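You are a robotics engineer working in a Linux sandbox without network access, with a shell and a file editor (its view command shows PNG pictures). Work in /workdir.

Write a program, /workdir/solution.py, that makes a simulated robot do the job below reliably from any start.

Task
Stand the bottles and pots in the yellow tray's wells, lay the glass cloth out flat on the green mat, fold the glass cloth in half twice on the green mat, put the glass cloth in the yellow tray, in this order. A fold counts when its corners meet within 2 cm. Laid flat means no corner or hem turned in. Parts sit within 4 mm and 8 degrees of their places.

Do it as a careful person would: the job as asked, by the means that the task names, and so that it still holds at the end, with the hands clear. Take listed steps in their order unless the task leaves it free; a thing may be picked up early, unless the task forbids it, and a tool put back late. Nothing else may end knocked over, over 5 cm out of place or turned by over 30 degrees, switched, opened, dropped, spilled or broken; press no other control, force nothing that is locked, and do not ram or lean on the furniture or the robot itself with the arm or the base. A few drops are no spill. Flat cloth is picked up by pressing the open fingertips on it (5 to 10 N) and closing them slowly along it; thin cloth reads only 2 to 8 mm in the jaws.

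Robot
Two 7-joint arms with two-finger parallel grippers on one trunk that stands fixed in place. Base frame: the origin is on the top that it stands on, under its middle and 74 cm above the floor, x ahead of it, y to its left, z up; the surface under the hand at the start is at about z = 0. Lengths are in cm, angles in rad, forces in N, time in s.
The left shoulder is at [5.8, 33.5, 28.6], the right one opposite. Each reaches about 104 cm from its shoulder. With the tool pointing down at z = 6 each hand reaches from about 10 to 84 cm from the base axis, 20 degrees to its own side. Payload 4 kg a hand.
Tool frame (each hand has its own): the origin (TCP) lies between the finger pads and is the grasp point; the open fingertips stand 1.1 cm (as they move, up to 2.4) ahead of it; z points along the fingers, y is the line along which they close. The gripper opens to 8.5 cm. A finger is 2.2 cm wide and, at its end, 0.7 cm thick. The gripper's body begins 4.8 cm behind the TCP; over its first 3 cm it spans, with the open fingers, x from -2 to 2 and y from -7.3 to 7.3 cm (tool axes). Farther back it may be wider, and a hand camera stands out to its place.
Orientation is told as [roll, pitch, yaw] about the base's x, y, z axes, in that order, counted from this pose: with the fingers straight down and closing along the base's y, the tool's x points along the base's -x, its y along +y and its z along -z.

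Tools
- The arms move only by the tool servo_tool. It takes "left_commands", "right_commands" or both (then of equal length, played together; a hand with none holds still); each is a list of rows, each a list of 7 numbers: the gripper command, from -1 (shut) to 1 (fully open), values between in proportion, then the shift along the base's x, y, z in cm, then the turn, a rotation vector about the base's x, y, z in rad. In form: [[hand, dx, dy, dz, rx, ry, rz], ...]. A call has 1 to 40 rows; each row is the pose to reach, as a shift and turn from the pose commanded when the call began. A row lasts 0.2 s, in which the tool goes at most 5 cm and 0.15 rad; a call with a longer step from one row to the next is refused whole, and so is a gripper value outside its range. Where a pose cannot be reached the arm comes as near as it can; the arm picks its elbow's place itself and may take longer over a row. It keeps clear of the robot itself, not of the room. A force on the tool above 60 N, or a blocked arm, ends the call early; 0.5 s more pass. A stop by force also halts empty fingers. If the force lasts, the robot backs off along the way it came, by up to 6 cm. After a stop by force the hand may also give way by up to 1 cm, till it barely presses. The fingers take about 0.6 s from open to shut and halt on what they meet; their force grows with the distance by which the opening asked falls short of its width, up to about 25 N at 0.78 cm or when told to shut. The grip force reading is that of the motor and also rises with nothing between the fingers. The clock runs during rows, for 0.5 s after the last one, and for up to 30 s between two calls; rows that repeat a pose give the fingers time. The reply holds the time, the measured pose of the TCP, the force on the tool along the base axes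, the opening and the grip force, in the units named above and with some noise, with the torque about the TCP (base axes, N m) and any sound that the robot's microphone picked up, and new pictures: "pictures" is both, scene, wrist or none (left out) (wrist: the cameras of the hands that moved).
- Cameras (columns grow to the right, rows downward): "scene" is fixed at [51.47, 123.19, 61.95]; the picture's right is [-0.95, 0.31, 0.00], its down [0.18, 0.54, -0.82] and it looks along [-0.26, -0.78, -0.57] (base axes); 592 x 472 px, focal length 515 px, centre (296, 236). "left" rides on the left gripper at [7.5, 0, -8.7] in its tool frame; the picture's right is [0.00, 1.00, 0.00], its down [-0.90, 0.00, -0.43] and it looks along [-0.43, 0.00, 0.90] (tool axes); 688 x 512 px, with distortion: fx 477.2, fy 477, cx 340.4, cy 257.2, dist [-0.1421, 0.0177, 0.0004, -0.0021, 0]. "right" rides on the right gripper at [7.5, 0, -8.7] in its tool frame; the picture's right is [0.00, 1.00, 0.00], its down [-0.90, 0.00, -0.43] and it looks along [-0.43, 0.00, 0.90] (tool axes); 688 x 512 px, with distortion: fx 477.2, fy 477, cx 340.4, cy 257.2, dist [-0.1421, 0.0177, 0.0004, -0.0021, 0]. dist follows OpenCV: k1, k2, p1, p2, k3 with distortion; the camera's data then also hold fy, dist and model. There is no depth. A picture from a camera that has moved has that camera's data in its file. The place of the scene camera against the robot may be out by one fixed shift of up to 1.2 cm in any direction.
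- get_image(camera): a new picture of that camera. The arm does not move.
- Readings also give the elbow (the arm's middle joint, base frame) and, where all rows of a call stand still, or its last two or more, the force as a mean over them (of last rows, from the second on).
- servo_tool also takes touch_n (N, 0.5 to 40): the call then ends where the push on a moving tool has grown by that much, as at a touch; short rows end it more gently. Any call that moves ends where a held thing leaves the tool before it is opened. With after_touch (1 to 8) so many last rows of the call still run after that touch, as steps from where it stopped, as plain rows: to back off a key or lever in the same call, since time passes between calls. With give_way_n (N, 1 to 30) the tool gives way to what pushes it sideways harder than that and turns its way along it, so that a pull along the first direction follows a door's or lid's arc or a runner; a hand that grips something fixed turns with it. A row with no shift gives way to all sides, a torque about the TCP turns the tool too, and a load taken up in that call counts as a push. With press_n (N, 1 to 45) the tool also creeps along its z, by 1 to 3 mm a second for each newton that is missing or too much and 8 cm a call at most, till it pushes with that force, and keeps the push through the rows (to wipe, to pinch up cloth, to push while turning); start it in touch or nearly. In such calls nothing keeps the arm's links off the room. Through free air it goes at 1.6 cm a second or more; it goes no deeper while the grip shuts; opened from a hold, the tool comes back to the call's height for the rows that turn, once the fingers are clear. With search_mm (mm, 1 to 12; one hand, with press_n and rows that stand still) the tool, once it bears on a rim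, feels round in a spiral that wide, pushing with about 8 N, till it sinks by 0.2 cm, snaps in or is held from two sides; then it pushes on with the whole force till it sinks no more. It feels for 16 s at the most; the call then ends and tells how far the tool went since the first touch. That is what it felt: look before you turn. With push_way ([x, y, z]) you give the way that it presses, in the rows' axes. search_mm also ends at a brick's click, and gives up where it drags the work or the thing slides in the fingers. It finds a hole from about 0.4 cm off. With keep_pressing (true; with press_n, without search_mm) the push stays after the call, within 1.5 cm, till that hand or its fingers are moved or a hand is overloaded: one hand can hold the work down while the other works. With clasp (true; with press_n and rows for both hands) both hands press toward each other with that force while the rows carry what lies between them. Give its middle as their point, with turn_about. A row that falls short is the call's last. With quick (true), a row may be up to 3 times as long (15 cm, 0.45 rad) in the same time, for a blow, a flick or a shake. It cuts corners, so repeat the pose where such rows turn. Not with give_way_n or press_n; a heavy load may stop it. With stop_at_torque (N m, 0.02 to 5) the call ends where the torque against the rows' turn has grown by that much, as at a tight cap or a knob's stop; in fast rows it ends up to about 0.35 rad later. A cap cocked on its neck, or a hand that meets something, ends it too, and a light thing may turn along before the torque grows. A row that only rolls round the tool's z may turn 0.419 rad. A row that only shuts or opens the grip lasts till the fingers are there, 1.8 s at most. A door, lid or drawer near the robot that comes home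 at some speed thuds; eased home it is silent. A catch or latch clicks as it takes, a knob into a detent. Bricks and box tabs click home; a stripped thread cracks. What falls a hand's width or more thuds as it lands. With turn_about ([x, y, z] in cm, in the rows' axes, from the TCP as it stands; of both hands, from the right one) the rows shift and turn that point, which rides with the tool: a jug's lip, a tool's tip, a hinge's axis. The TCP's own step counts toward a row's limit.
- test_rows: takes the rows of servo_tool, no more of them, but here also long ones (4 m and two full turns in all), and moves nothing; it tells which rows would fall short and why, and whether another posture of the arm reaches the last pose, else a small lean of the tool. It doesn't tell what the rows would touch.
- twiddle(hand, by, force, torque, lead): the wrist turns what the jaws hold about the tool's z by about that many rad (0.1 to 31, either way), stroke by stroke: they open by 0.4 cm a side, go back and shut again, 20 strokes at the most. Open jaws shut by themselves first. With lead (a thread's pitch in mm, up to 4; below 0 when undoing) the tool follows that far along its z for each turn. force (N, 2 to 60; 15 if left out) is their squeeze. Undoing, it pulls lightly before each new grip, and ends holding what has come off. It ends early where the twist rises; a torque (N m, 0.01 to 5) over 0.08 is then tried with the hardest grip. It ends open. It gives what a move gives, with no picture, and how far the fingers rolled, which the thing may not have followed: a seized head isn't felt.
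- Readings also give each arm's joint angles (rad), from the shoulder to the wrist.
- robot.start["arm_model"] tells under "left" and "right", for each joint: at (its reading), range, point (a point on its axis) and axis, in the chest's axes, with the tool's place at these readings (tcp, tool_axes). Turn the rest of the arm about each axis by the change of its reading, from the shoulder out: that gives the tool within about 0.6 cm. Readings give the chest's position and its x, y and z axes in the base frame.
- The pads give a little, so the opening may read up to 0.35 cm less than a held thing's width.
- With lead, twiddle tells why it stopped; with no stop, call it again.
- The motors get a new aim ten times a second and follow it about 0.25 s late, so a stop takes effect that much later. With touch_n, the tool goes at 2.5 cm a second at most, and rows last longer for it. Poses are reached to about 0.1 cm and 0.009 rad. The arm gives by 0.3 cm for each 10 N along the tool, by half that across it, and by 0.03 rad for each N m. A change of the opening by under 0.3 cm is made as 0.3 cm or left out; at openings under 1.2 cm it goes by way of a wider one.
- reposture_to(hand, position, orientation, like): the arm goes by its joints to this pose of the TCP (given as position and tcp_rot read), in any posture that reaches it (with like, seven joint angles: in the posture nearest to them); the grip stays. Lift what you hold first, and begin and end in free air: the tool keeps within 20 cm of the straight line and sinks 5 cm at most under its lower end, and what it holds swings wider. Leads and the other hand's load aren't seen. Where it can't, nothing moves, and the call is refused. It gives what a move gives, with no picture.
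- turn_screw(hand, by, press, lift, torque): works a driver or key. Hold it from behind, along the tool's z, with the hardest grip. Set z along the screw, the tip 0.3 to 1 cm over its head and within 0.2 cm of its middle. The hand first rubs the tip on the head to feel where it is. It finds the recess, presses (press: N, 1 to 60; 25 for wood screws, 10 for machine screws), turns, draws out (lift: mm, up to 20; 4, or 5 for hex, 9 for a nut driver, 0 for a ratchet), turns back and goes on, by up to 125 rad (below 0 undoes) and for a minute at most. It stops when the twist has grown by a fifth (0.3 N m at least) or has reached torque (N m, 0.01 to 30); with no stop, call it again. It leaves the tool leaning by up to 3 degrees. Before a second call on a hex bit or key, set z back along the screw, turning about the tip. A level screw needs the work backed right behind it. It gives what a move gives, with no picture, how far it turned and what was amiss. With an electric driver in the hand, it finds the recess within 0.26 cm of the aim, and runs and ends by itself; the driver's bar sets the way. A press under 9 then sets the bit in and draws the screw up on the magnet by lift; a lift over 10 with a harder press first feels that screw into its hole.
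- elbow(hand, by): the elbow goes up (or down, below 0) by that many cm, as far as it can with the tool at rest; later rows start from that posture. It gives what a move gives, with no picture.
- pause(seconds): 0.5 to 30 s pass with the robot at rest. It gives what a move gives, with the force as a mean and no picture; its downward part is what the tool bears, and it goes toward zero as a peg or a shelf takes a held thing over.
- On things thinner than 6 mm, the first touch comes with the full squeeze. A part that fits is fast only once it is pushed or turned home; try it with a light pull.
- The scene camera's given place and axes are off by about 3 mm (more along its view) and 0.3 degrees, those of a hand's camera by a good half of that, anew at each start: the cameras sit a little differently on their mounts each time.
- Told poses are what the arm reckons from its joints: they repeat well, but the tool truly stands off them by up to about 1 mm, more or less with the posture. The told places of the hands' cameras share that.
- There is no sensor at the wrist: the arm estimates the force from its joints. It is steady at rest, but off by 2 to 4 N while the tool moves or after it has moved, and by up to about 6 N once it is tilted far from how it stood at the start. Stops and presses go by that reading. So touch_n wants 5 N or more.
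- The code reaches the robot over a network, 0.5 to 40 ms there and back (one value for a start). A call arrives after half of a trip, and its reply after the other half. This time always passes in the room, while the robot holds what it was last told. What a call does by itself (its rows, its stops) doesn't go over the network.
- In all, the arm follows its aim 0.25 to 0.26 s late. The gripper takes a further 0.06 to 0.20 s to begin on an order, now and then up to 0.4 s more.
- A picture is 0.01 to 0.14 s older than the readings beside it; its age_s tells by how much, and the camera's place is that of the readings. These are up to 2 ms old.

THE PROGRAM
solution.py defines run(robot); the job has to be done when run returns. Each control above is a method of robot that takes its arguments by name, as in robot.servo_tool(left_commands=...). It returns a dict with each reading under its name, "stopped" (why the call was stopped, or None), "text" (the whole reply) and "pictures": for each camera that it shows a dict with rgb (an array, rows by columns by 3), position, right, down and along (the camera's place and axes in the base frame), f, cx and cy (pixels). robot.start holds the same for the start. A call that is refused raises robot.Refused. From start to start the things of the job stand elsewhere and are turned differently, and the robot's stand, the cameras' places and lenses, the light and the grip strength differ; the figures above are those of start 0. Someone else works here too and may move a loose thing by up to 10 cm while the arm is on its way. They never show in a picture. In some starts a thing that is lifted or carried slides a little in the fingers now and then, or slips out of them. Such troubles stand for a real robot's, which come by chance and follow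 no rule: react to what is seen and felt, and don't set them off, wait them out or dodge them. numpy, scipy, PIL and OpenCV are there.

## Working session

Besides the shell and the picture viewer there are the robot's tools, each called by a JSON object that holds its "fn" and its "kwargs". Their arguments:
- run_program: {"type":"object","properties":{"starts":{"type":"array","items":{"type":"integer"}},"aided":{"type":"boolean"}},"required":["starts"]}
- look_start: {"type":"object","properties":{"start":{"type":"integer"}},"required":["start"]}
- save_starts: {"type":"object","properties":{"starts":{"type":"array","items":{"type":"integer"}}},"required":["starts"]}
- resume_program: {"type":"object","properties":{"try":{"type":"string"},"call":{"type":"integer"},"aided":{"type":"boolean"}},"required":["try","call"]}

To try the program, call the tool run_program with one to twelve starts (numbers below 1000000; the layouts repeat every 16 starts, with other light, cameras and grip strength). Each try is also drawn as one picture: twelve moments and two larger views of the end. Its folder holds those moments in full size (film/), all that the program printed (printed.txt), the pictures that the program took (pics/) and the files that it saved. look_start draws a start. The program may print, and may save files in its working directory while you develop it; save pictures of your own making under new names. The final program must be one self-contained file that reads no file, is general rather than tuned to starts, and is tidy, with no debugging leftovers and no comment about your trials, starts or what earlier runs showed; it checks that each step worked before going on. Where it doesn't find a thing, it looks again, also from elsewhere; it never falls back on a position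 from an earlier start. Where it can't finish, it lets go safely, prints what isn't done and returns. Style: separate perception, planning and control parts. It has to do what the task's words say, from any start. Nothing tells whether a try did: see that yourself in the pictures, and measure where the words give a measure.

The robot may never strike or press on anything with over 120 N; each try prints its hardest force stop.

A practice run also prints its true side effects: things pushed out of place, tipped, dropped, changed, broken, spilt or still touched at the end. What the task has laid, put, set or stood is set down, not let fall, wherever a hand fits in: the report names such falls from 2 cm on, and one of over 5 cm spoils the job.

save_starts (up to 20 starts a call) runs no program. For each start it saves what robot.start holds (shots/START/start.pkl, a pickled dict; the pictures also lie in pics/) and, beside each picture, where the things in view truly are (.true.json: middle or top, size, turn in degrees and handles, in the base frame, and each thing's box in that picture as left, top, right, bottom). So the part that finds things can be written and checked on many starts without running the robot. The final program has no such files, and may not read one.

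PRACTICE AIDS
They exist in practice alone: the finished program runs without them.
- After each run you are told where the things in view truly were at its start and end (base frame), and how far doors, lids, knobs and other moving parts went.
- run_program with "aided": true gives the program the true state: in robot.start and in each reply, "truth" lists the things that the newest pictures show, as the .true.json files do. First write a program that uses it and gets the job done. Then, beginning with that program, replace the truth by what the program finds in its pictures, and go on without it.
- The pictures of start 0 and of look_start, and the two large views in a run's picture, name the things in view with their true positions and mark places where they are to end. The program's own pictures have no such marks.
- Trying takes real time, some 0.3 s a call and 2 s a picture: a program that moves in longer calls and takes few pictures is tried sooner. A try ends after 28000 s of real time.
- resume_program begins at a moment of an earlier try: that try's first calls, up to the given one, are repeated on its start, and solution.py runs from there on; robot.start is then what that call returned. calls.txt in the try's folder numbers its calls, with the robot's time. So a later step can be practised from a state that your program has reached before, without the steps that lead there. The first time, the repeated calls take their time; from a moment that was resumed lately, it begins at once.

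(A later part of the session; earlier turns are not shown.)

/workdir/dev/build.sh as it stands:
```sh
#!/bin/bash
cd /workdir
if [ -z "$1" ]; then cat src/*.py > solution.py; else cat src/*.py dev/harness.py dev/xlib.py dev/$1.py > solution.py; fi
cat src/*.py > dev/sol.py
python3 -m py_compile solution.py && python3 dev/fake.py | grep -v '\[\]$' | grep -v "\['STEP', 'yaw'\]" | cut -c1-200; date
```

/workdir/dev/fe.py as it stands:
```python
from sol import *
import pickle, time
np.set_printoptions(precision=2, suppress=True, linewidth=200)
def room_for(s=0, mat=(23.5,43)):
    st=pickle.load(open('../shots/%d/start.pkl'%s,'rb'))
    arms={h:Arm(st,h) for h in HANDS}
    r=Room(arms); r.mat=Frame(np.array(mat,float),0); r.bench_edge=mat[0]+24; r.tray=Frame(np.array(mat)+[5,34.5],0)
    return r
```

{"fn": "resume_program", "kwargs": {"try": "054_start5", "call": 241, "aided": true}}

```text
start 5: the program ran to its end; ended at 662 s after 92 calls; force stops 0; side effects: none; picture: runs/060_start5/film.png
truly, at the start (base frame, cm): resin bottle middle [16.9, 12.1, 4.1], turned 111.0 degrees; hardener bottle middle [8.8, 62.7, 3.3], turned -131.0 degrees; pigment pot middle [7.8, 10.8, 2.1], turned -74.0 degrees; gel coat pot middle [6.8, 78.8, 2.4], turned 139.0 degrees; glass cloth middle [30.2, 3.5, 1.7], its own corners [[26.4, 1.2, 2.8], [26.2, 9.3, 1.5], [26.7, 8.5, 1.8], [39.9, -8.0, 0.1]], 28% lying open; green mat top [23.5, 38.0, 0.3], turned -90.0 degrees; yellow tray top [32.1, 72.5, 0.4], turned -90.0 degrees; shackle pack middle [28.5, -20.0, 0.8], turned 5.0 degrees; yellow tray middle [28.5, 72.5, 1.2], turned 90.0 degrees; brown mailer right inner wall middle [32.0, -31.6, 0.2], turned to 0.0 degrees (shut 90.0, open 0.0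)
truly, at the end (base frame, cm): resin bottle middle [17.6, 65.2, 4.5], turned -115.0 degrees; hardener bottle middle [17.7, 70.0, 3.7], turned -116.0 degrees; pigment pot middle [17.7, 74.6, 2.5], turned 17.0 degrees; gel coat pot middle [17.8, 80.2, 2.8], turned 124.0 degrees; glass cloth middle [27.1, 34.7, 0.4], its own corners [[12.3, 51.4, 0.6], [43.4, 49.3, 0.8], [41.9, 18.2, 0.4], [10.5, 20.2, 0.5]], 99% lying open; green mat top [23.5, 38.0, 0.3], turned -90.0 degrees; yellow tray top [32.1, 72.7, 0.4], turned -91.0 degrees; brown mailer right front ear middle [40.4, -39.6, 0.2], turned to -0.0 degrees (shut 90.0, open 0.0); brown mailer front wall middle [40.5, -51.0, 0.2], turned to 0.0 degrees (shut 90.0, open 0.0); brown mailer middle [32.0, -51.0, 0.2], turned 90.0 degrees; brown mailer right outer wall middle [32.0, -38.5, 0.2], turned to -0.0 degrees (shut 90.0, open 0.0); brown mailer right wall top middle [32.0, -35.0, 0.2], turned to 0.0 degrees (shut 90.0, open 0.0); brown mailer right inner wall middle [32.0, -31.6, 0.2], turned to 0.0 degrees (shut 90.0, open 0.0); brown mailer right back ear middle [23.6, -39.6, 0.2], turned to 0.0 degrees (shut 90.0, open 0.0); brown mailer back wall middle [23.4, -51.0, 0.2], turned to -0.0 degrees (shut 90.0, open 0.0); brown mailer left front ear middle [40.4, -62.4, 0.2], turned to -0.0 degrees (shut 90.0, open 0.0)
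truly, parts that move: brown mailer right inner wall turns from 90 (shut) to 0 (open) degrees: 0 at the start, 0 to 0 on the way, 0 at the end; brown mailer right front ear turns from 90 (shut) to 0 (open) degrees: -0 at the start, -0 to -0 on the way, -0 at the end; brown mailer front wall turns from 90 (shut) to 0 (open) degrees: 0 at the start, 0 to 0 on the way, 0 at the end; brown mailer right outer wall turns from 90 (shut) to 0 (open) degrees: -0 at the start, -0 to -0 on the way, -0 at the end; brown mailer right wall top turns from 90 (shut) to 0 (open) degrees: 0 at the start, 0 to 0 on the way, 0 at the end; brown mailer right back ear turns from 90 (shut) to 0 (open) degrees: 0 at the start, 0 to 0 on the way, 0 at the end; brown mailer back wall turns from 90 (shut) to 0 (open) degrees: -0 at the start, -0 to -0 on the way, -0 at the end; brown mailer left front ear turns from 90 (shut) to 0 (open) degrees: -0 at the start, -0 to -0 on the way, -0 at the end
```

```bash
cd /workdir; grep -v PINCH runs/060_start5/log.txt | cut -c1-230; cat dev/pv.py dev/cc.py
```

```text
[  0 520/0] BEGUN
[  4 523/6] look_at_cloth () -> cloth ('v2', 973, 4, '(F([25.51 33.35] -0.044), [31.28 31.34], 0.28, [ 0.35  0.25  0.25 -0.11])', (0.99, [[10.4, 49.8, 0.6], [41.7, 48.2, 1.5], [40.5, 17.0, 0.4], [9.2, 18.6, 0.5]]))
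[  5 523/7] SNAP v3 start op 8.51 inset 0.08 aside 0.08 z 1.50 top 1.50 [41.7  48.32]
[ 12 538/20] SNAP v4 opened op 3.71 inset -0.42 aside -0.01 z 0.40 top 1.10 [42.2  48.51]
[ 14 540/24] SNAP v5 closed op 2.43 inset 0.57 aside 0.04 z 0.40 top 1.20 [42.2  48.61]
[ 17 543/30] SNAP v6 BEND o0.6 i4.3 t1.2 op 3.68 inset 0.01 aside 0.01 z 1.30 top 1.30 [42.2  48.61]
[ 24 552/41] SNAP v7 opened op 3.78 inset -0.45 aside 0.06 z 0.30 top 1.00 [42.22 48.64]
[ 26 555/48] SNAP v8 closed op 0.19 inset 3.33 aside 0.23 z 0.30 top 1.70 [42.5  48.91]
[ 29 560/56] SNAP v9 BEND o0.6 i4.3 t3.7 op 3.68 inset 0.22 aside 0.09 z 0.50 top 1.00 [42.5  48.91]
[ 34 570/64] look_at_cloth () -> cloth ('v10', 973, 4, '(F([26.2  34.01] -0.050), [31.29 31.24], 0.55, [ 0.32  0.31  0.58 -0.1 ])', (0.98, [[11.2, 50.5, 0.6], [42.4, 48.7, 0.5], [41.2, 17.6, 0.4], [9.8, 19.3, 0.5]]))
[ 41 583/79] SNAP v11 opened op 4.45 inset -0.28 aside 0.14 z 0.40 top 1.00 [42.5  48.91]
[ 43 586/87] SNAP v12 closed op 0.19 inset 3.93 aside 0.13 z 0.40 top 1.90 [42.52 48.94]
[ 46 591/97] SNAP v13 BEND o1.8 i6.2 t4.4 op 4.35 inset 0.25 aside 0.09 z 0.60 top 1.00 [42.52 48.94]
[ 53 600/109] SNAP v14 opened op 2.59 inset -0.25 aside 0.14 z 0.30 top 1.00 [42.52 48.94]
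[ 55 602/115] SNAP v15 closed op 0.00 inset 2.45 aside -0.00 z 0.30 top 1.40 [42.72 48.94]
[ 58 606/124] SNAP v16 BEND o0.3 i2.9 t2.6 op 2.59 inset 0.32 aside 0.03 z 0.50 top 1.00 [42.72 48.94]
[ 63 615/132] look_at_cloth () -> cloth ('v17', 975, 4, '(F([26.41 34.17] -0.052), [31.32 31.29], 0.63, [ 0.31  0.32  0.68 -0.08])', (0.99, [[11.4, 50.7, 0.6], [42.5, 48.7, 0.5], [41.3, 17.6, 0.4], [9.9, 19.4, 0.5]]))
[ 70 629/147] SNAP v18 opened op 4.45 inset -0.36 aside 0.20 z 0.40 top 1.00 [42.79 49.01]
[ 72 631/153] SNAP v19 closed op 1.31 inset 2.72 aside 0.16 z 0.40 top 1.70 [43.02 49.14]
[ 75 636/162] SNAP v20 BEND o1.8 i6.2 t3.0 op 4.48 inset 0.32 aside 0.03 z 0.60 top 1.10 [43.02 49.14]
[ 82 644/173] SNAP v21 opened op 4.45 inset -0.28 aside -0.00 z 0.60 top 1.00 [43.29 49.31]
[ 84 648/182] SNAP v22 closed op 0.06 inset 4.00 aside 0.03 z 0.60 top 2.00 [43.57 49.48]
[ 87 652/191] SNAP v23 BEND o1.8 i6.2 t4.4 op 4.42 inset 0.24 aside 0.02 z 0.80 top 1.10 [43.57 49.48]
[ 92 662/199] look_at_cloth () -> cloth ('v24', 973, 4, '(F([27.09 34.79] -0.060), [31.19 31.28], 0.50, [ 0.28  0.31  0.41 -0.11])', (0.99, [[12.3, 51.4, 0.6], [43.4, 49.3, 0.8], [41.9, 18.2, 0.4], [10.5, 20.2, 0.5]]))
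"""pv.py cols scale run k... : whole pictures with true corners"""
from util import *
from fe import *
import sys
ims=[]
for a in sys.argv[3:]:
    if not a.isdigit(): run=a; continue
    k=int(a); v=loadview('../runs/%s/v%03d.pkl'%(run,k)); im=v.rgb.copy()
    C=v.d['truth'].get('glass cloth',{}).get('own_corners',[])
    for i,q in enumerate(C):
        p=tuple(int(a) for a in v.project(np.array(q))); cv2.drawMarker(im,p,(255,0,0),cv2.MARKER_CROSS,10,1); cv2.putText(im,str(i),p,0,0.5,(255,0,0),1)
    if v.eye[2]>40 and len(C):
        c=v.project(np.array(v.d['truth']['glass cloth'].get('centre',np.mean(C,0)))).astype(int); im=np.pad(im,((200,200),(200,200),(0,0)))[c[1]+200-128:c[1]+200+128,c[0]+200-172:c[0]+200+172]; im=cv2.resize(im,None,fx=2,fy=2)
    im=cv2.resize(im,None,fx=float(sys.argv[2]),fy=float(sys.argv[2]),interpolation=cv2.INTER_AREA); cv2.putText(im,'%s v%d'%(run.split('start')[-1],k),(3,13),0,0.45,(255,0,0),1); ims.append(im)
save(tile(ims,int(sys.argv[1])))
"""cc.py cols run k:corner ... : crops round a true corner"""
from util import *
from fe import *
import sys
ims=[]
for a in sys.argv[2:]:
    if 'start' in a: run=a; continue
    k,c=map(int,a.split(':')); v=loadview('../runs/%s/v%03d.pkl'%(run,k)); im=v.rgb.copy()
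    q=np.array(v.d['truth']['glass cloth']['own_corners'][c]); p=v.project(q).astype(int); r=int(477*5/norm(q-v.eye))
    im=np.pad(im,((300,300),(300,300),(0,0)))[p[1]+300-r:p[1]+300+r,p[0]+300-r:p[0]+300+r]
    im=cv2.resize(im,(300,300),interpolation=cv2.INTER_CUBIC); im=(255*(im/255.)**2).astype(np.uint8)
    cv2.circle(im,(150,150),3,(255,0,0),1); cv2.putText(im,'%s v%d z%.1f'%(run.split('start')[-1],k,q[2]),(3,13),0,0.45,(255,0,0),1); ims.append(im)
save(tile(ims,int(sys.argv[1])))
```

```bash
cd /workdir/dev; python3 pv.py 3 0.75 060_start5 3 4 5 8 9 12 13 15 16
```

```text
(no output)
```

View /tmp/m.png

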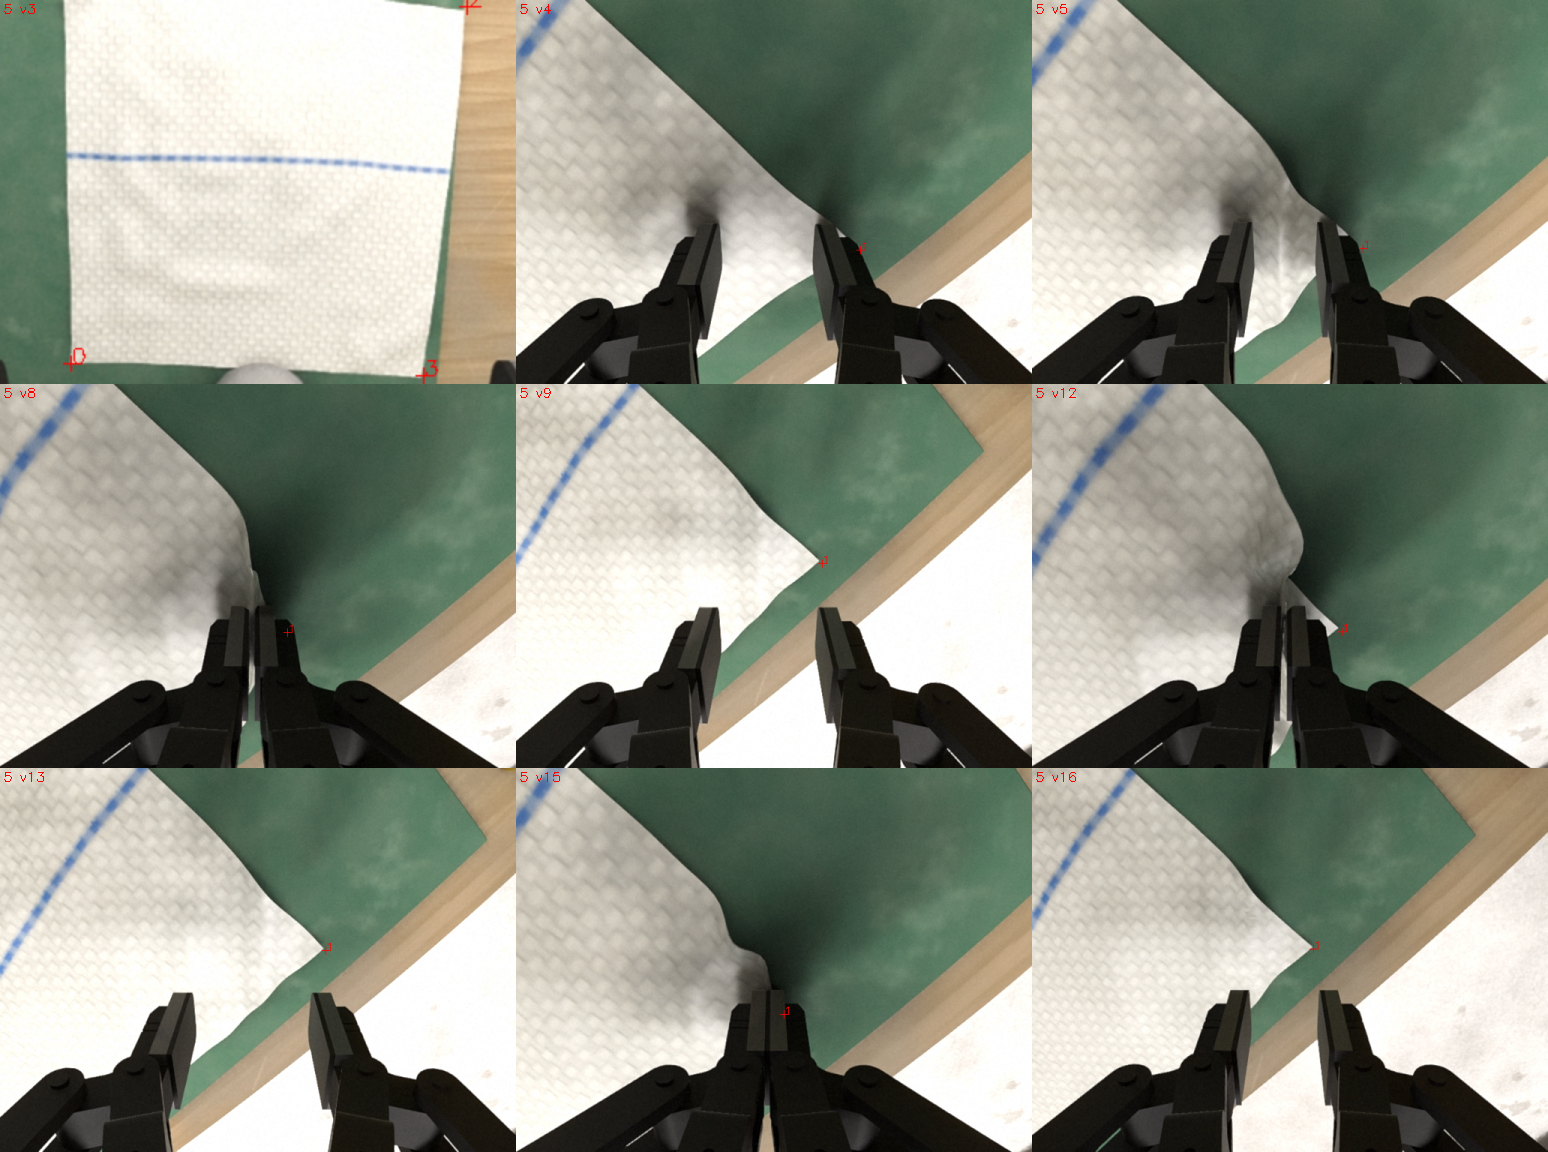

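```bash
cd /workdir/dev; python3 pv.py 4 0.56 054_start4 46 47 49 50 054_start1 75 77 79 82 054_start0 60 62 64 65; grep -n 'look_at_cloth' ../runs/054_start4/log.txt | sed -n '8,9p' | cut -c1-60;  grep 'look_at_cloth' ../runs/054_start1/log.txt | sed -n '12,17p' | cut -c1-60; grep 'look_at_cloth' ../runs/054_start3/log.txt | sed -n '4,12p' | cut -c1-60; grep 'look_at_cloth' ../runs/054_start0/log.txt | sed -n '9,14p' | cut -c1-60
```

```text
82:[280 629/1184] look_at_cloth () -> cloth ('v45', 990, np.
86:[299 662/1237] look_at_cloth () -> cloth ('v48', 984, np.
[428 945/1778] look_at_cloth () -> cloth ('v67', 947, np.int
[444 979/1822] look_at_cloth () -> cloth ('v69', 961, np.int
[457 1002/1863] look_at_cloth () -> cloth ('v71', 907, np.in
[480 1059/1966] look_at_cloth () -> cloth ('v74', 979, np.in
[496 1094/1999] look_at_cloth () -> cloth ('v76', 988, np.in
[509 1117/2029] look_at_cloth () -> cloth ('v78', 980, np.in
[175 344/591] look_at_cloth () -> cloth ('v32', 969, np.int6
[200 411/689] look_at_cloth () -> cloth ('v35', 943, np.int6
[226 473/792] look_at_cloth () -> cloth ('v39', 964, np.int6
[243 505/821] look_at_cloth () -> cloth ('v41', 982, np.int6
[260 536/861] look_at_cloth () -> cloth ('v43', 968, np.int6
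[288 593/963] look_at_cloth () -> cloth ('v46', 974, np.int6
[312 659/1096] look_at_cloth () -> cloth ('v49', 981, np.int
[328 691/1144] look_at_cloth () -> cloth ('v51', 990, np.int
[339 710/1178] look_at_cloth () -> cloth ('v53', 997, np.int
[310 706/1364] look_at_cloth () -> cloth ('v50', 650, np.int
[334 763/1489] look_at_cloth () -> cloth ('v53', 943, np.int
[356 816/1618] look_at_cloth () -> cloth ('v56', 966, np.int
[380 875/1717] look_at_cloth () -> cloth ('v59', 957, np.int
[397 907/1763] look_at_cloth () -> cloth ('v61', 959, np.int
[410 930/1792] look_at_cloth () -> cloth ('v63', 980, np.int
```

View /tmp/m.png

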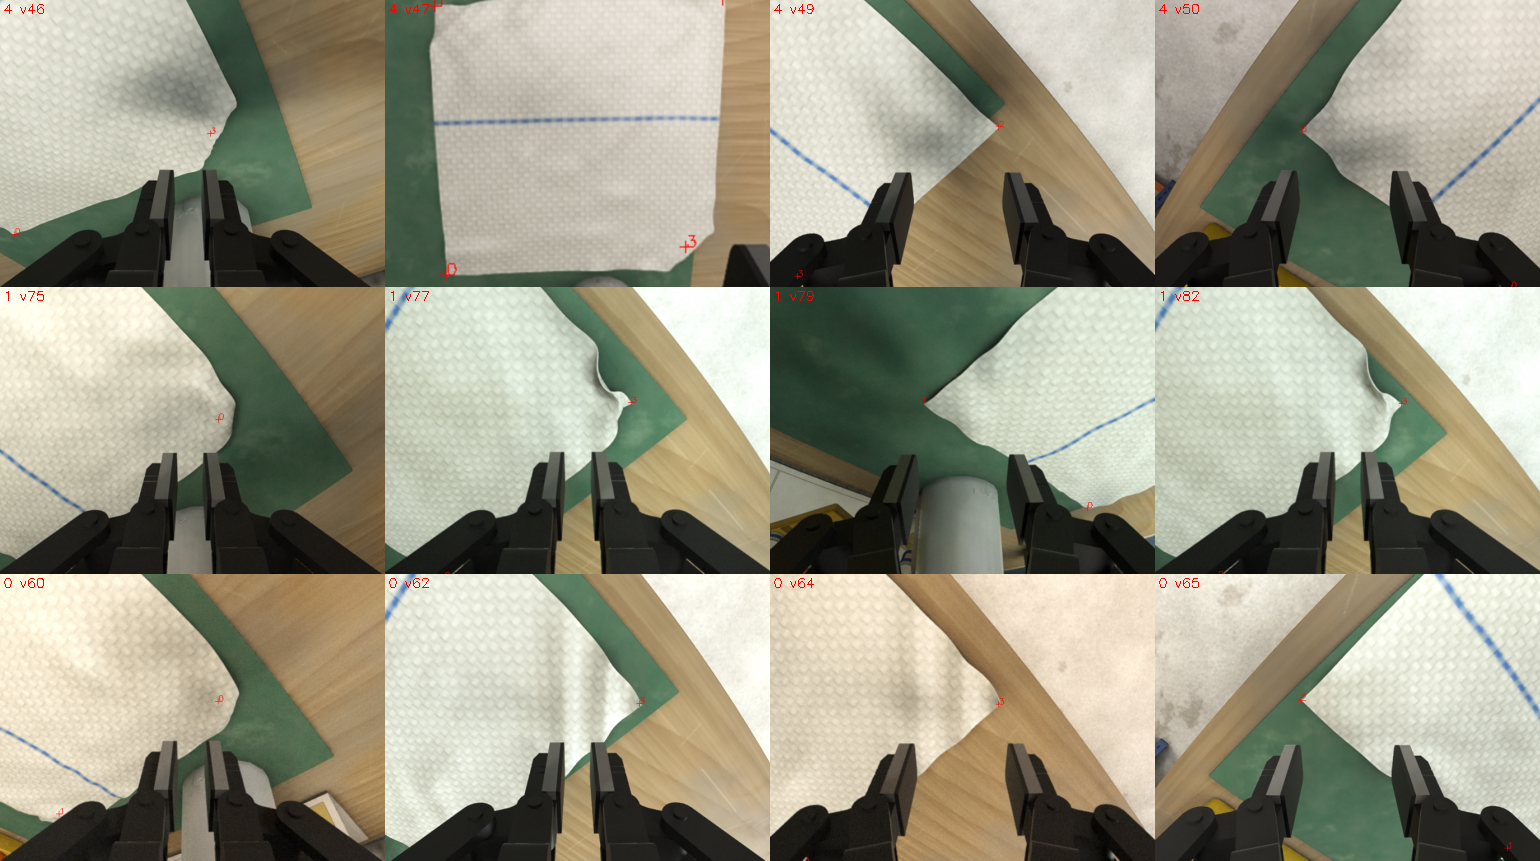

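```bash
cd /workdir/dev; python3 pv.py 3 0.6 054_start4 42 43 44 054_start1 59 60 62 63 65 66; sed -n '74,82p' ../runs/054_start4/log.txt | cut -c1-330
```

```text
[256 568/1041] look_at_cloth () -> cloth ('v42', 968, np.int64(2), '(F([28.98  9.54] 0.011), [31.31 31.45], 2.55, [0.91 0.03 0.22 3.68])', (0.97, [[13.9, -5.7, 0.6], [14.7, 21.6, 0.1], [44.5, 25.3, 0.4], [44.6, -6.0, 0.2]]))
[256 568/1041] folds_seen () -> None gaps [27.32 30.03 30.7  31.3  40.69 43.56] z [0.6 0.1 0.4 0.2]
[256 568/1045] PICKUP hem True [array([16.48, -3.38]), array([42.48, -3.78])] F([14.45 41.05] 0.000) r4.6 4.2s
[256 568/1045] PERFORM {'left': ('[14.98 -2.77]', '(3.13, 0.00)', '[21.15 55.6   3.1 ]', '[0. 0.]'), 'right': ('[42.48 -3.78]', '(3.93, 0.00)', '[20.2  29.27  3.3 ]', '[-0.18  0.17]')}
[260 581/1055] look_closely () -> [0.04 0.17] v43
[261 581/1057] look_closely () -> [-0.23  0.27] v44
[264 588/1071] PINCH [0.64, 0.2]
[267 605/1145] LANDED [0.2, 0.2]
[280 629/1184] look_at_cloth () -> cloth ('v45', 990, np.int64(3), '(F([29.97 40.46] 0.008), [31.58 31.78], 2.32, [3.29 0.38 1.19 0.14])', (0.97, [[14.0, 56.4, 0.6], [45.0, 55.5, 0.3], [45.5, 25.0, 0.1], [17.0, 27.8, 0.4]]))
```

View /tmp/m.png

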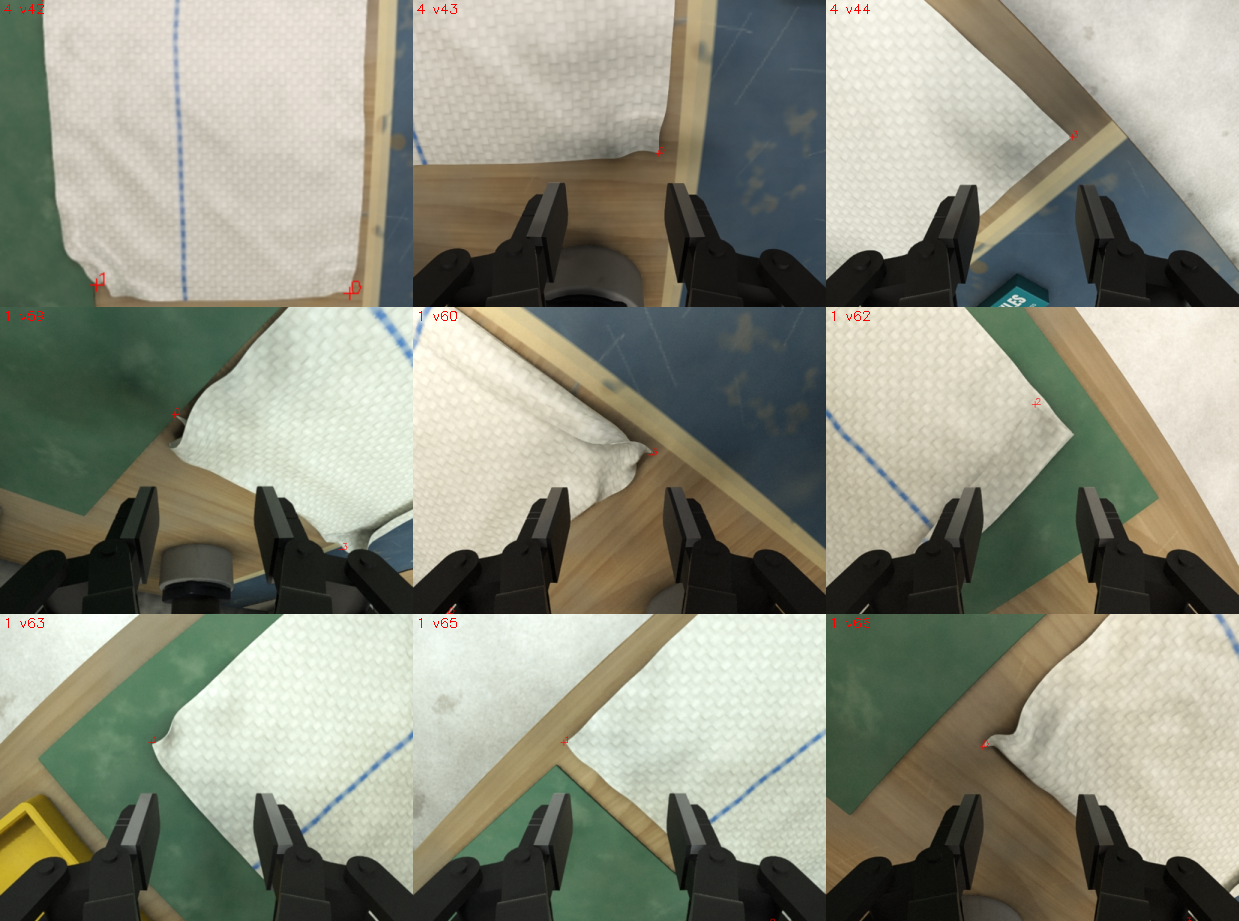

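```bash
cd /workdir; grep -A6 "IRON {'right': ('\[13" runs/054_start3/log.txt | cut -c1-300; grep -B3 -A3 'left hand out of reach' runs/054_start3/log.txt | cut -c1-330; dev/build.sh; cd dev; timeout 550 python3 e12.py 2>&1 | cut -c1-260
```

```text
[243 505/822] IRON {'right': ('[13.06 27.81]', '(2.22, -0.45)')}
[249 517/831] look_closely () -> [0.69 0.7 ] v42
[252 523/844]   . servo_tool stopped in row 13 (right hand): the force on the tool passed its limit at 60 N (the readings ar  [40.04, 55.0, 29.99] [11.91, 26.25, 1.96]
[255 528/850]   . servo_tool None right hand out of reach, approached as far as the arm can: row 4 (row 4: the arm would meet the other arm; short by 0.0 cm and 0.192 rad) [40.04, 54.99, 29.99] [13.21, 24.51, 19.96]
[260 536/861] look_at_cloth () -> cloth ('v43', 968, np.int64(3), '(F([24.01 36.1 ] -0.121), [31.64 31.45], 0.60, [0.76 0.3  0.86 0.56])', (0.99, [[37.6, 18.5, 0.1], [41.0, 49.2, 1.3], [10.5, 53.3, 0.4], [8.1, 23.8, 2.6]]))
[260 536/861] folds_seen () -> 0 gaps [29.68 30.08 30.79 30.91 41.58 44.11] z [0.1 1.3 0.4 2.6]
[260 536/866] PICKUP hem False [array([38.62, 47.55]), array([12.53, 50.68])] None r6.6 5.2s
[428 921/1572] find_tray () -> F([28.77 77.78] -0.004) 
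[432 942/1604] EASE 0.0 [0.85]
[435 956/1673] EASE 1.6 [1.55]
[437 960/1683]   . servo_tool None left hand out of reach, approached as far as the arm can: row 3 (row 3: joint 6 at its end (1 is at the shoulder); short by 0.9 cm and 0.0 rad) [32.33, 87.31, 19.14] [38.0, -44.98, 29.97]
[440 964/1689] look_at_cloth () -> cloth ('v66', 245, np.int64(4), '(F([31.82 79.51] -0.110), [15.98 15.43], 0.52, [0.23 0.18 0.25 0.66])', (0.26, [[23.2, 72.8, 1.2], [23.4, 72.8, 1.0], [23.3, 72.8, 0.5], [25.9, 75.3, 2.5]]))
[440 964/1689] folds_seen () -> 2 gaps [0.28 0.51 0.71 3.84 3.9  4.12] z [1.2 1.  0.5 2.5]
[442 966/1693] find_tray () -> F([28.76 77.78] -0.004) 
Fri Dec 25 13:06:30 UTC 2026
(23.5, 43)
  slide {'left': (array([-0.03,  1.  ]), Hold(yaw=np.float64(3.1715953877451017), lean=0.0), 28)} 0.0s
  slide {'left': (array([0.1, 1. ]), Hold(yaw=np.float64(3.041595388617831), lean=0.0), 27)} 0.0s
  f2 ["['0.70', '0.70'] 0.3s", "['0.60', '0.80'] 0.2s", "['0.70', '0.60'] 0.2s", "['0.70', '0.70'] 0.3s", "['0.80', '0.60'] 0.3s", "['0.70', '0.70'] 0.3s"]
  slide {'left': (array([-0.1 ,  0.99]), Hold(yaw=np.float64(3.2417625676397326), lean=-0.25), 17)} 0.1s
  stow ["['1.20'] 0.1s", "['1.20'] 0.1s", "['1.20'] 0.1s", "['1.20'] 0.1s", "['1.20'] 0.1s", "['1.20'] 0.1s", "['1.20'] 0.1s", "['1.20'] 0.1s"]
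(23.5, 38)
  slide {'left': (array([-0.03,  1.  ]), Hold(yaw=np.float64(3.171595387745257), lean=0.0), 28)} 0.0s
  slide {'left': (array([0.1, 1. ]), Hold(yaw=np.float64(3.0415953886175755), lean=0.0), 27)} 0.0s
  f2 ["['0.60', '0.70'] 0.2s", "['0.60', '0.80'] 0.3s", "['0.70', '0.70'] 0.3s", "['0.60', '0.80'] 0.3s", "['0.70', '0.60'] 0.2s", "['0.70', '0.70'] 0.3s"]
  slide {'left': (array([-0.1 ,  0.99]), Hold(yaw=np.float64(3.241762567639702), lean=-0.25), 18)} 0.2s
  stow ["['1.20'] 0.1s", "['1.20'] 0.1s", "['1.20'] 0.1s", "['1.20'] 0.1s", "['1.20'] 0.1s", "['1.20'] 0.1s", "['1.20'] 0.1s", "['1.20'] 0.1s"]
(23.5, 33)
  slide {'left': (array([-0.03,  1.  ]), Hold(yaw=np.float64(3.171595387745257), lean=0.0), 28)} 0.0s
  slide {'left': (array([0.1, 1. ]), Hold(yaw=np.float64(3.0415953886176057), lean=0.0), 27)} 0.0s
  f2 ["['0.60', '0.70'] 0.2s", "['0.60', '0.80'] 0.3s", "['0.60', '0.70'] 0.2s", "['0.60', '0.80'] 0.2s", "['0.70', '0.70'] 0.3s", "['0.70', '0.80'] 0.3s"]
  slide {'left': (array([-0.1 ,  0.99]), Hold(yaw=np.float64(3.241736678949331), lean=-0.25), 19)} 0.2s
  stow ["['1.20'] 0.1s", "['1.20'] 0.1s", "['1.20'] 0.1s", "['1.20'] 0.1s", "['1.20'] 0.1s", "['1.20'] 0.1s", "['1.20'] 0.1s", "['1.20'] 0.1s"]
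(18.5, 38)
  slide {'left': (array([0.7 , 0.72]), Hold(yaw=np.float64(2.3715953877450264), lean=-0.25), 28)} 0.1s
  slide {'left': (array([-0.64,  0.76]), Hold(yaw=np.float64(3.841595388617449), lean=-0.25), 27)} 0.1s
  f2 ["['0.60', '0.70'] 0.2s", "['0.60', '0.70'] 0.2s", "['0.60', '0.70'] 0.2s", "['0.60', '0.70'] 0.2s", "['0.70', '0.60'] 0.2s", "['0.60', '0.70'] 0.2s"]
  slide {'right': (array([-0.78,  0.62]), Hold(yaw=np.float64(0.9001554704159909), lean=-0.25), 18)} 0.3s
  stow ["['1.20'] 0.1s", "['1.20'] 0.1s", "['1.20'] 0.1s", "['1.20'] 0.1s", "['1.20'] 0.1s", "['1.20'] 0.1s", "['1.20'] 0.1s", "['1.20'] 0.1s"]
```

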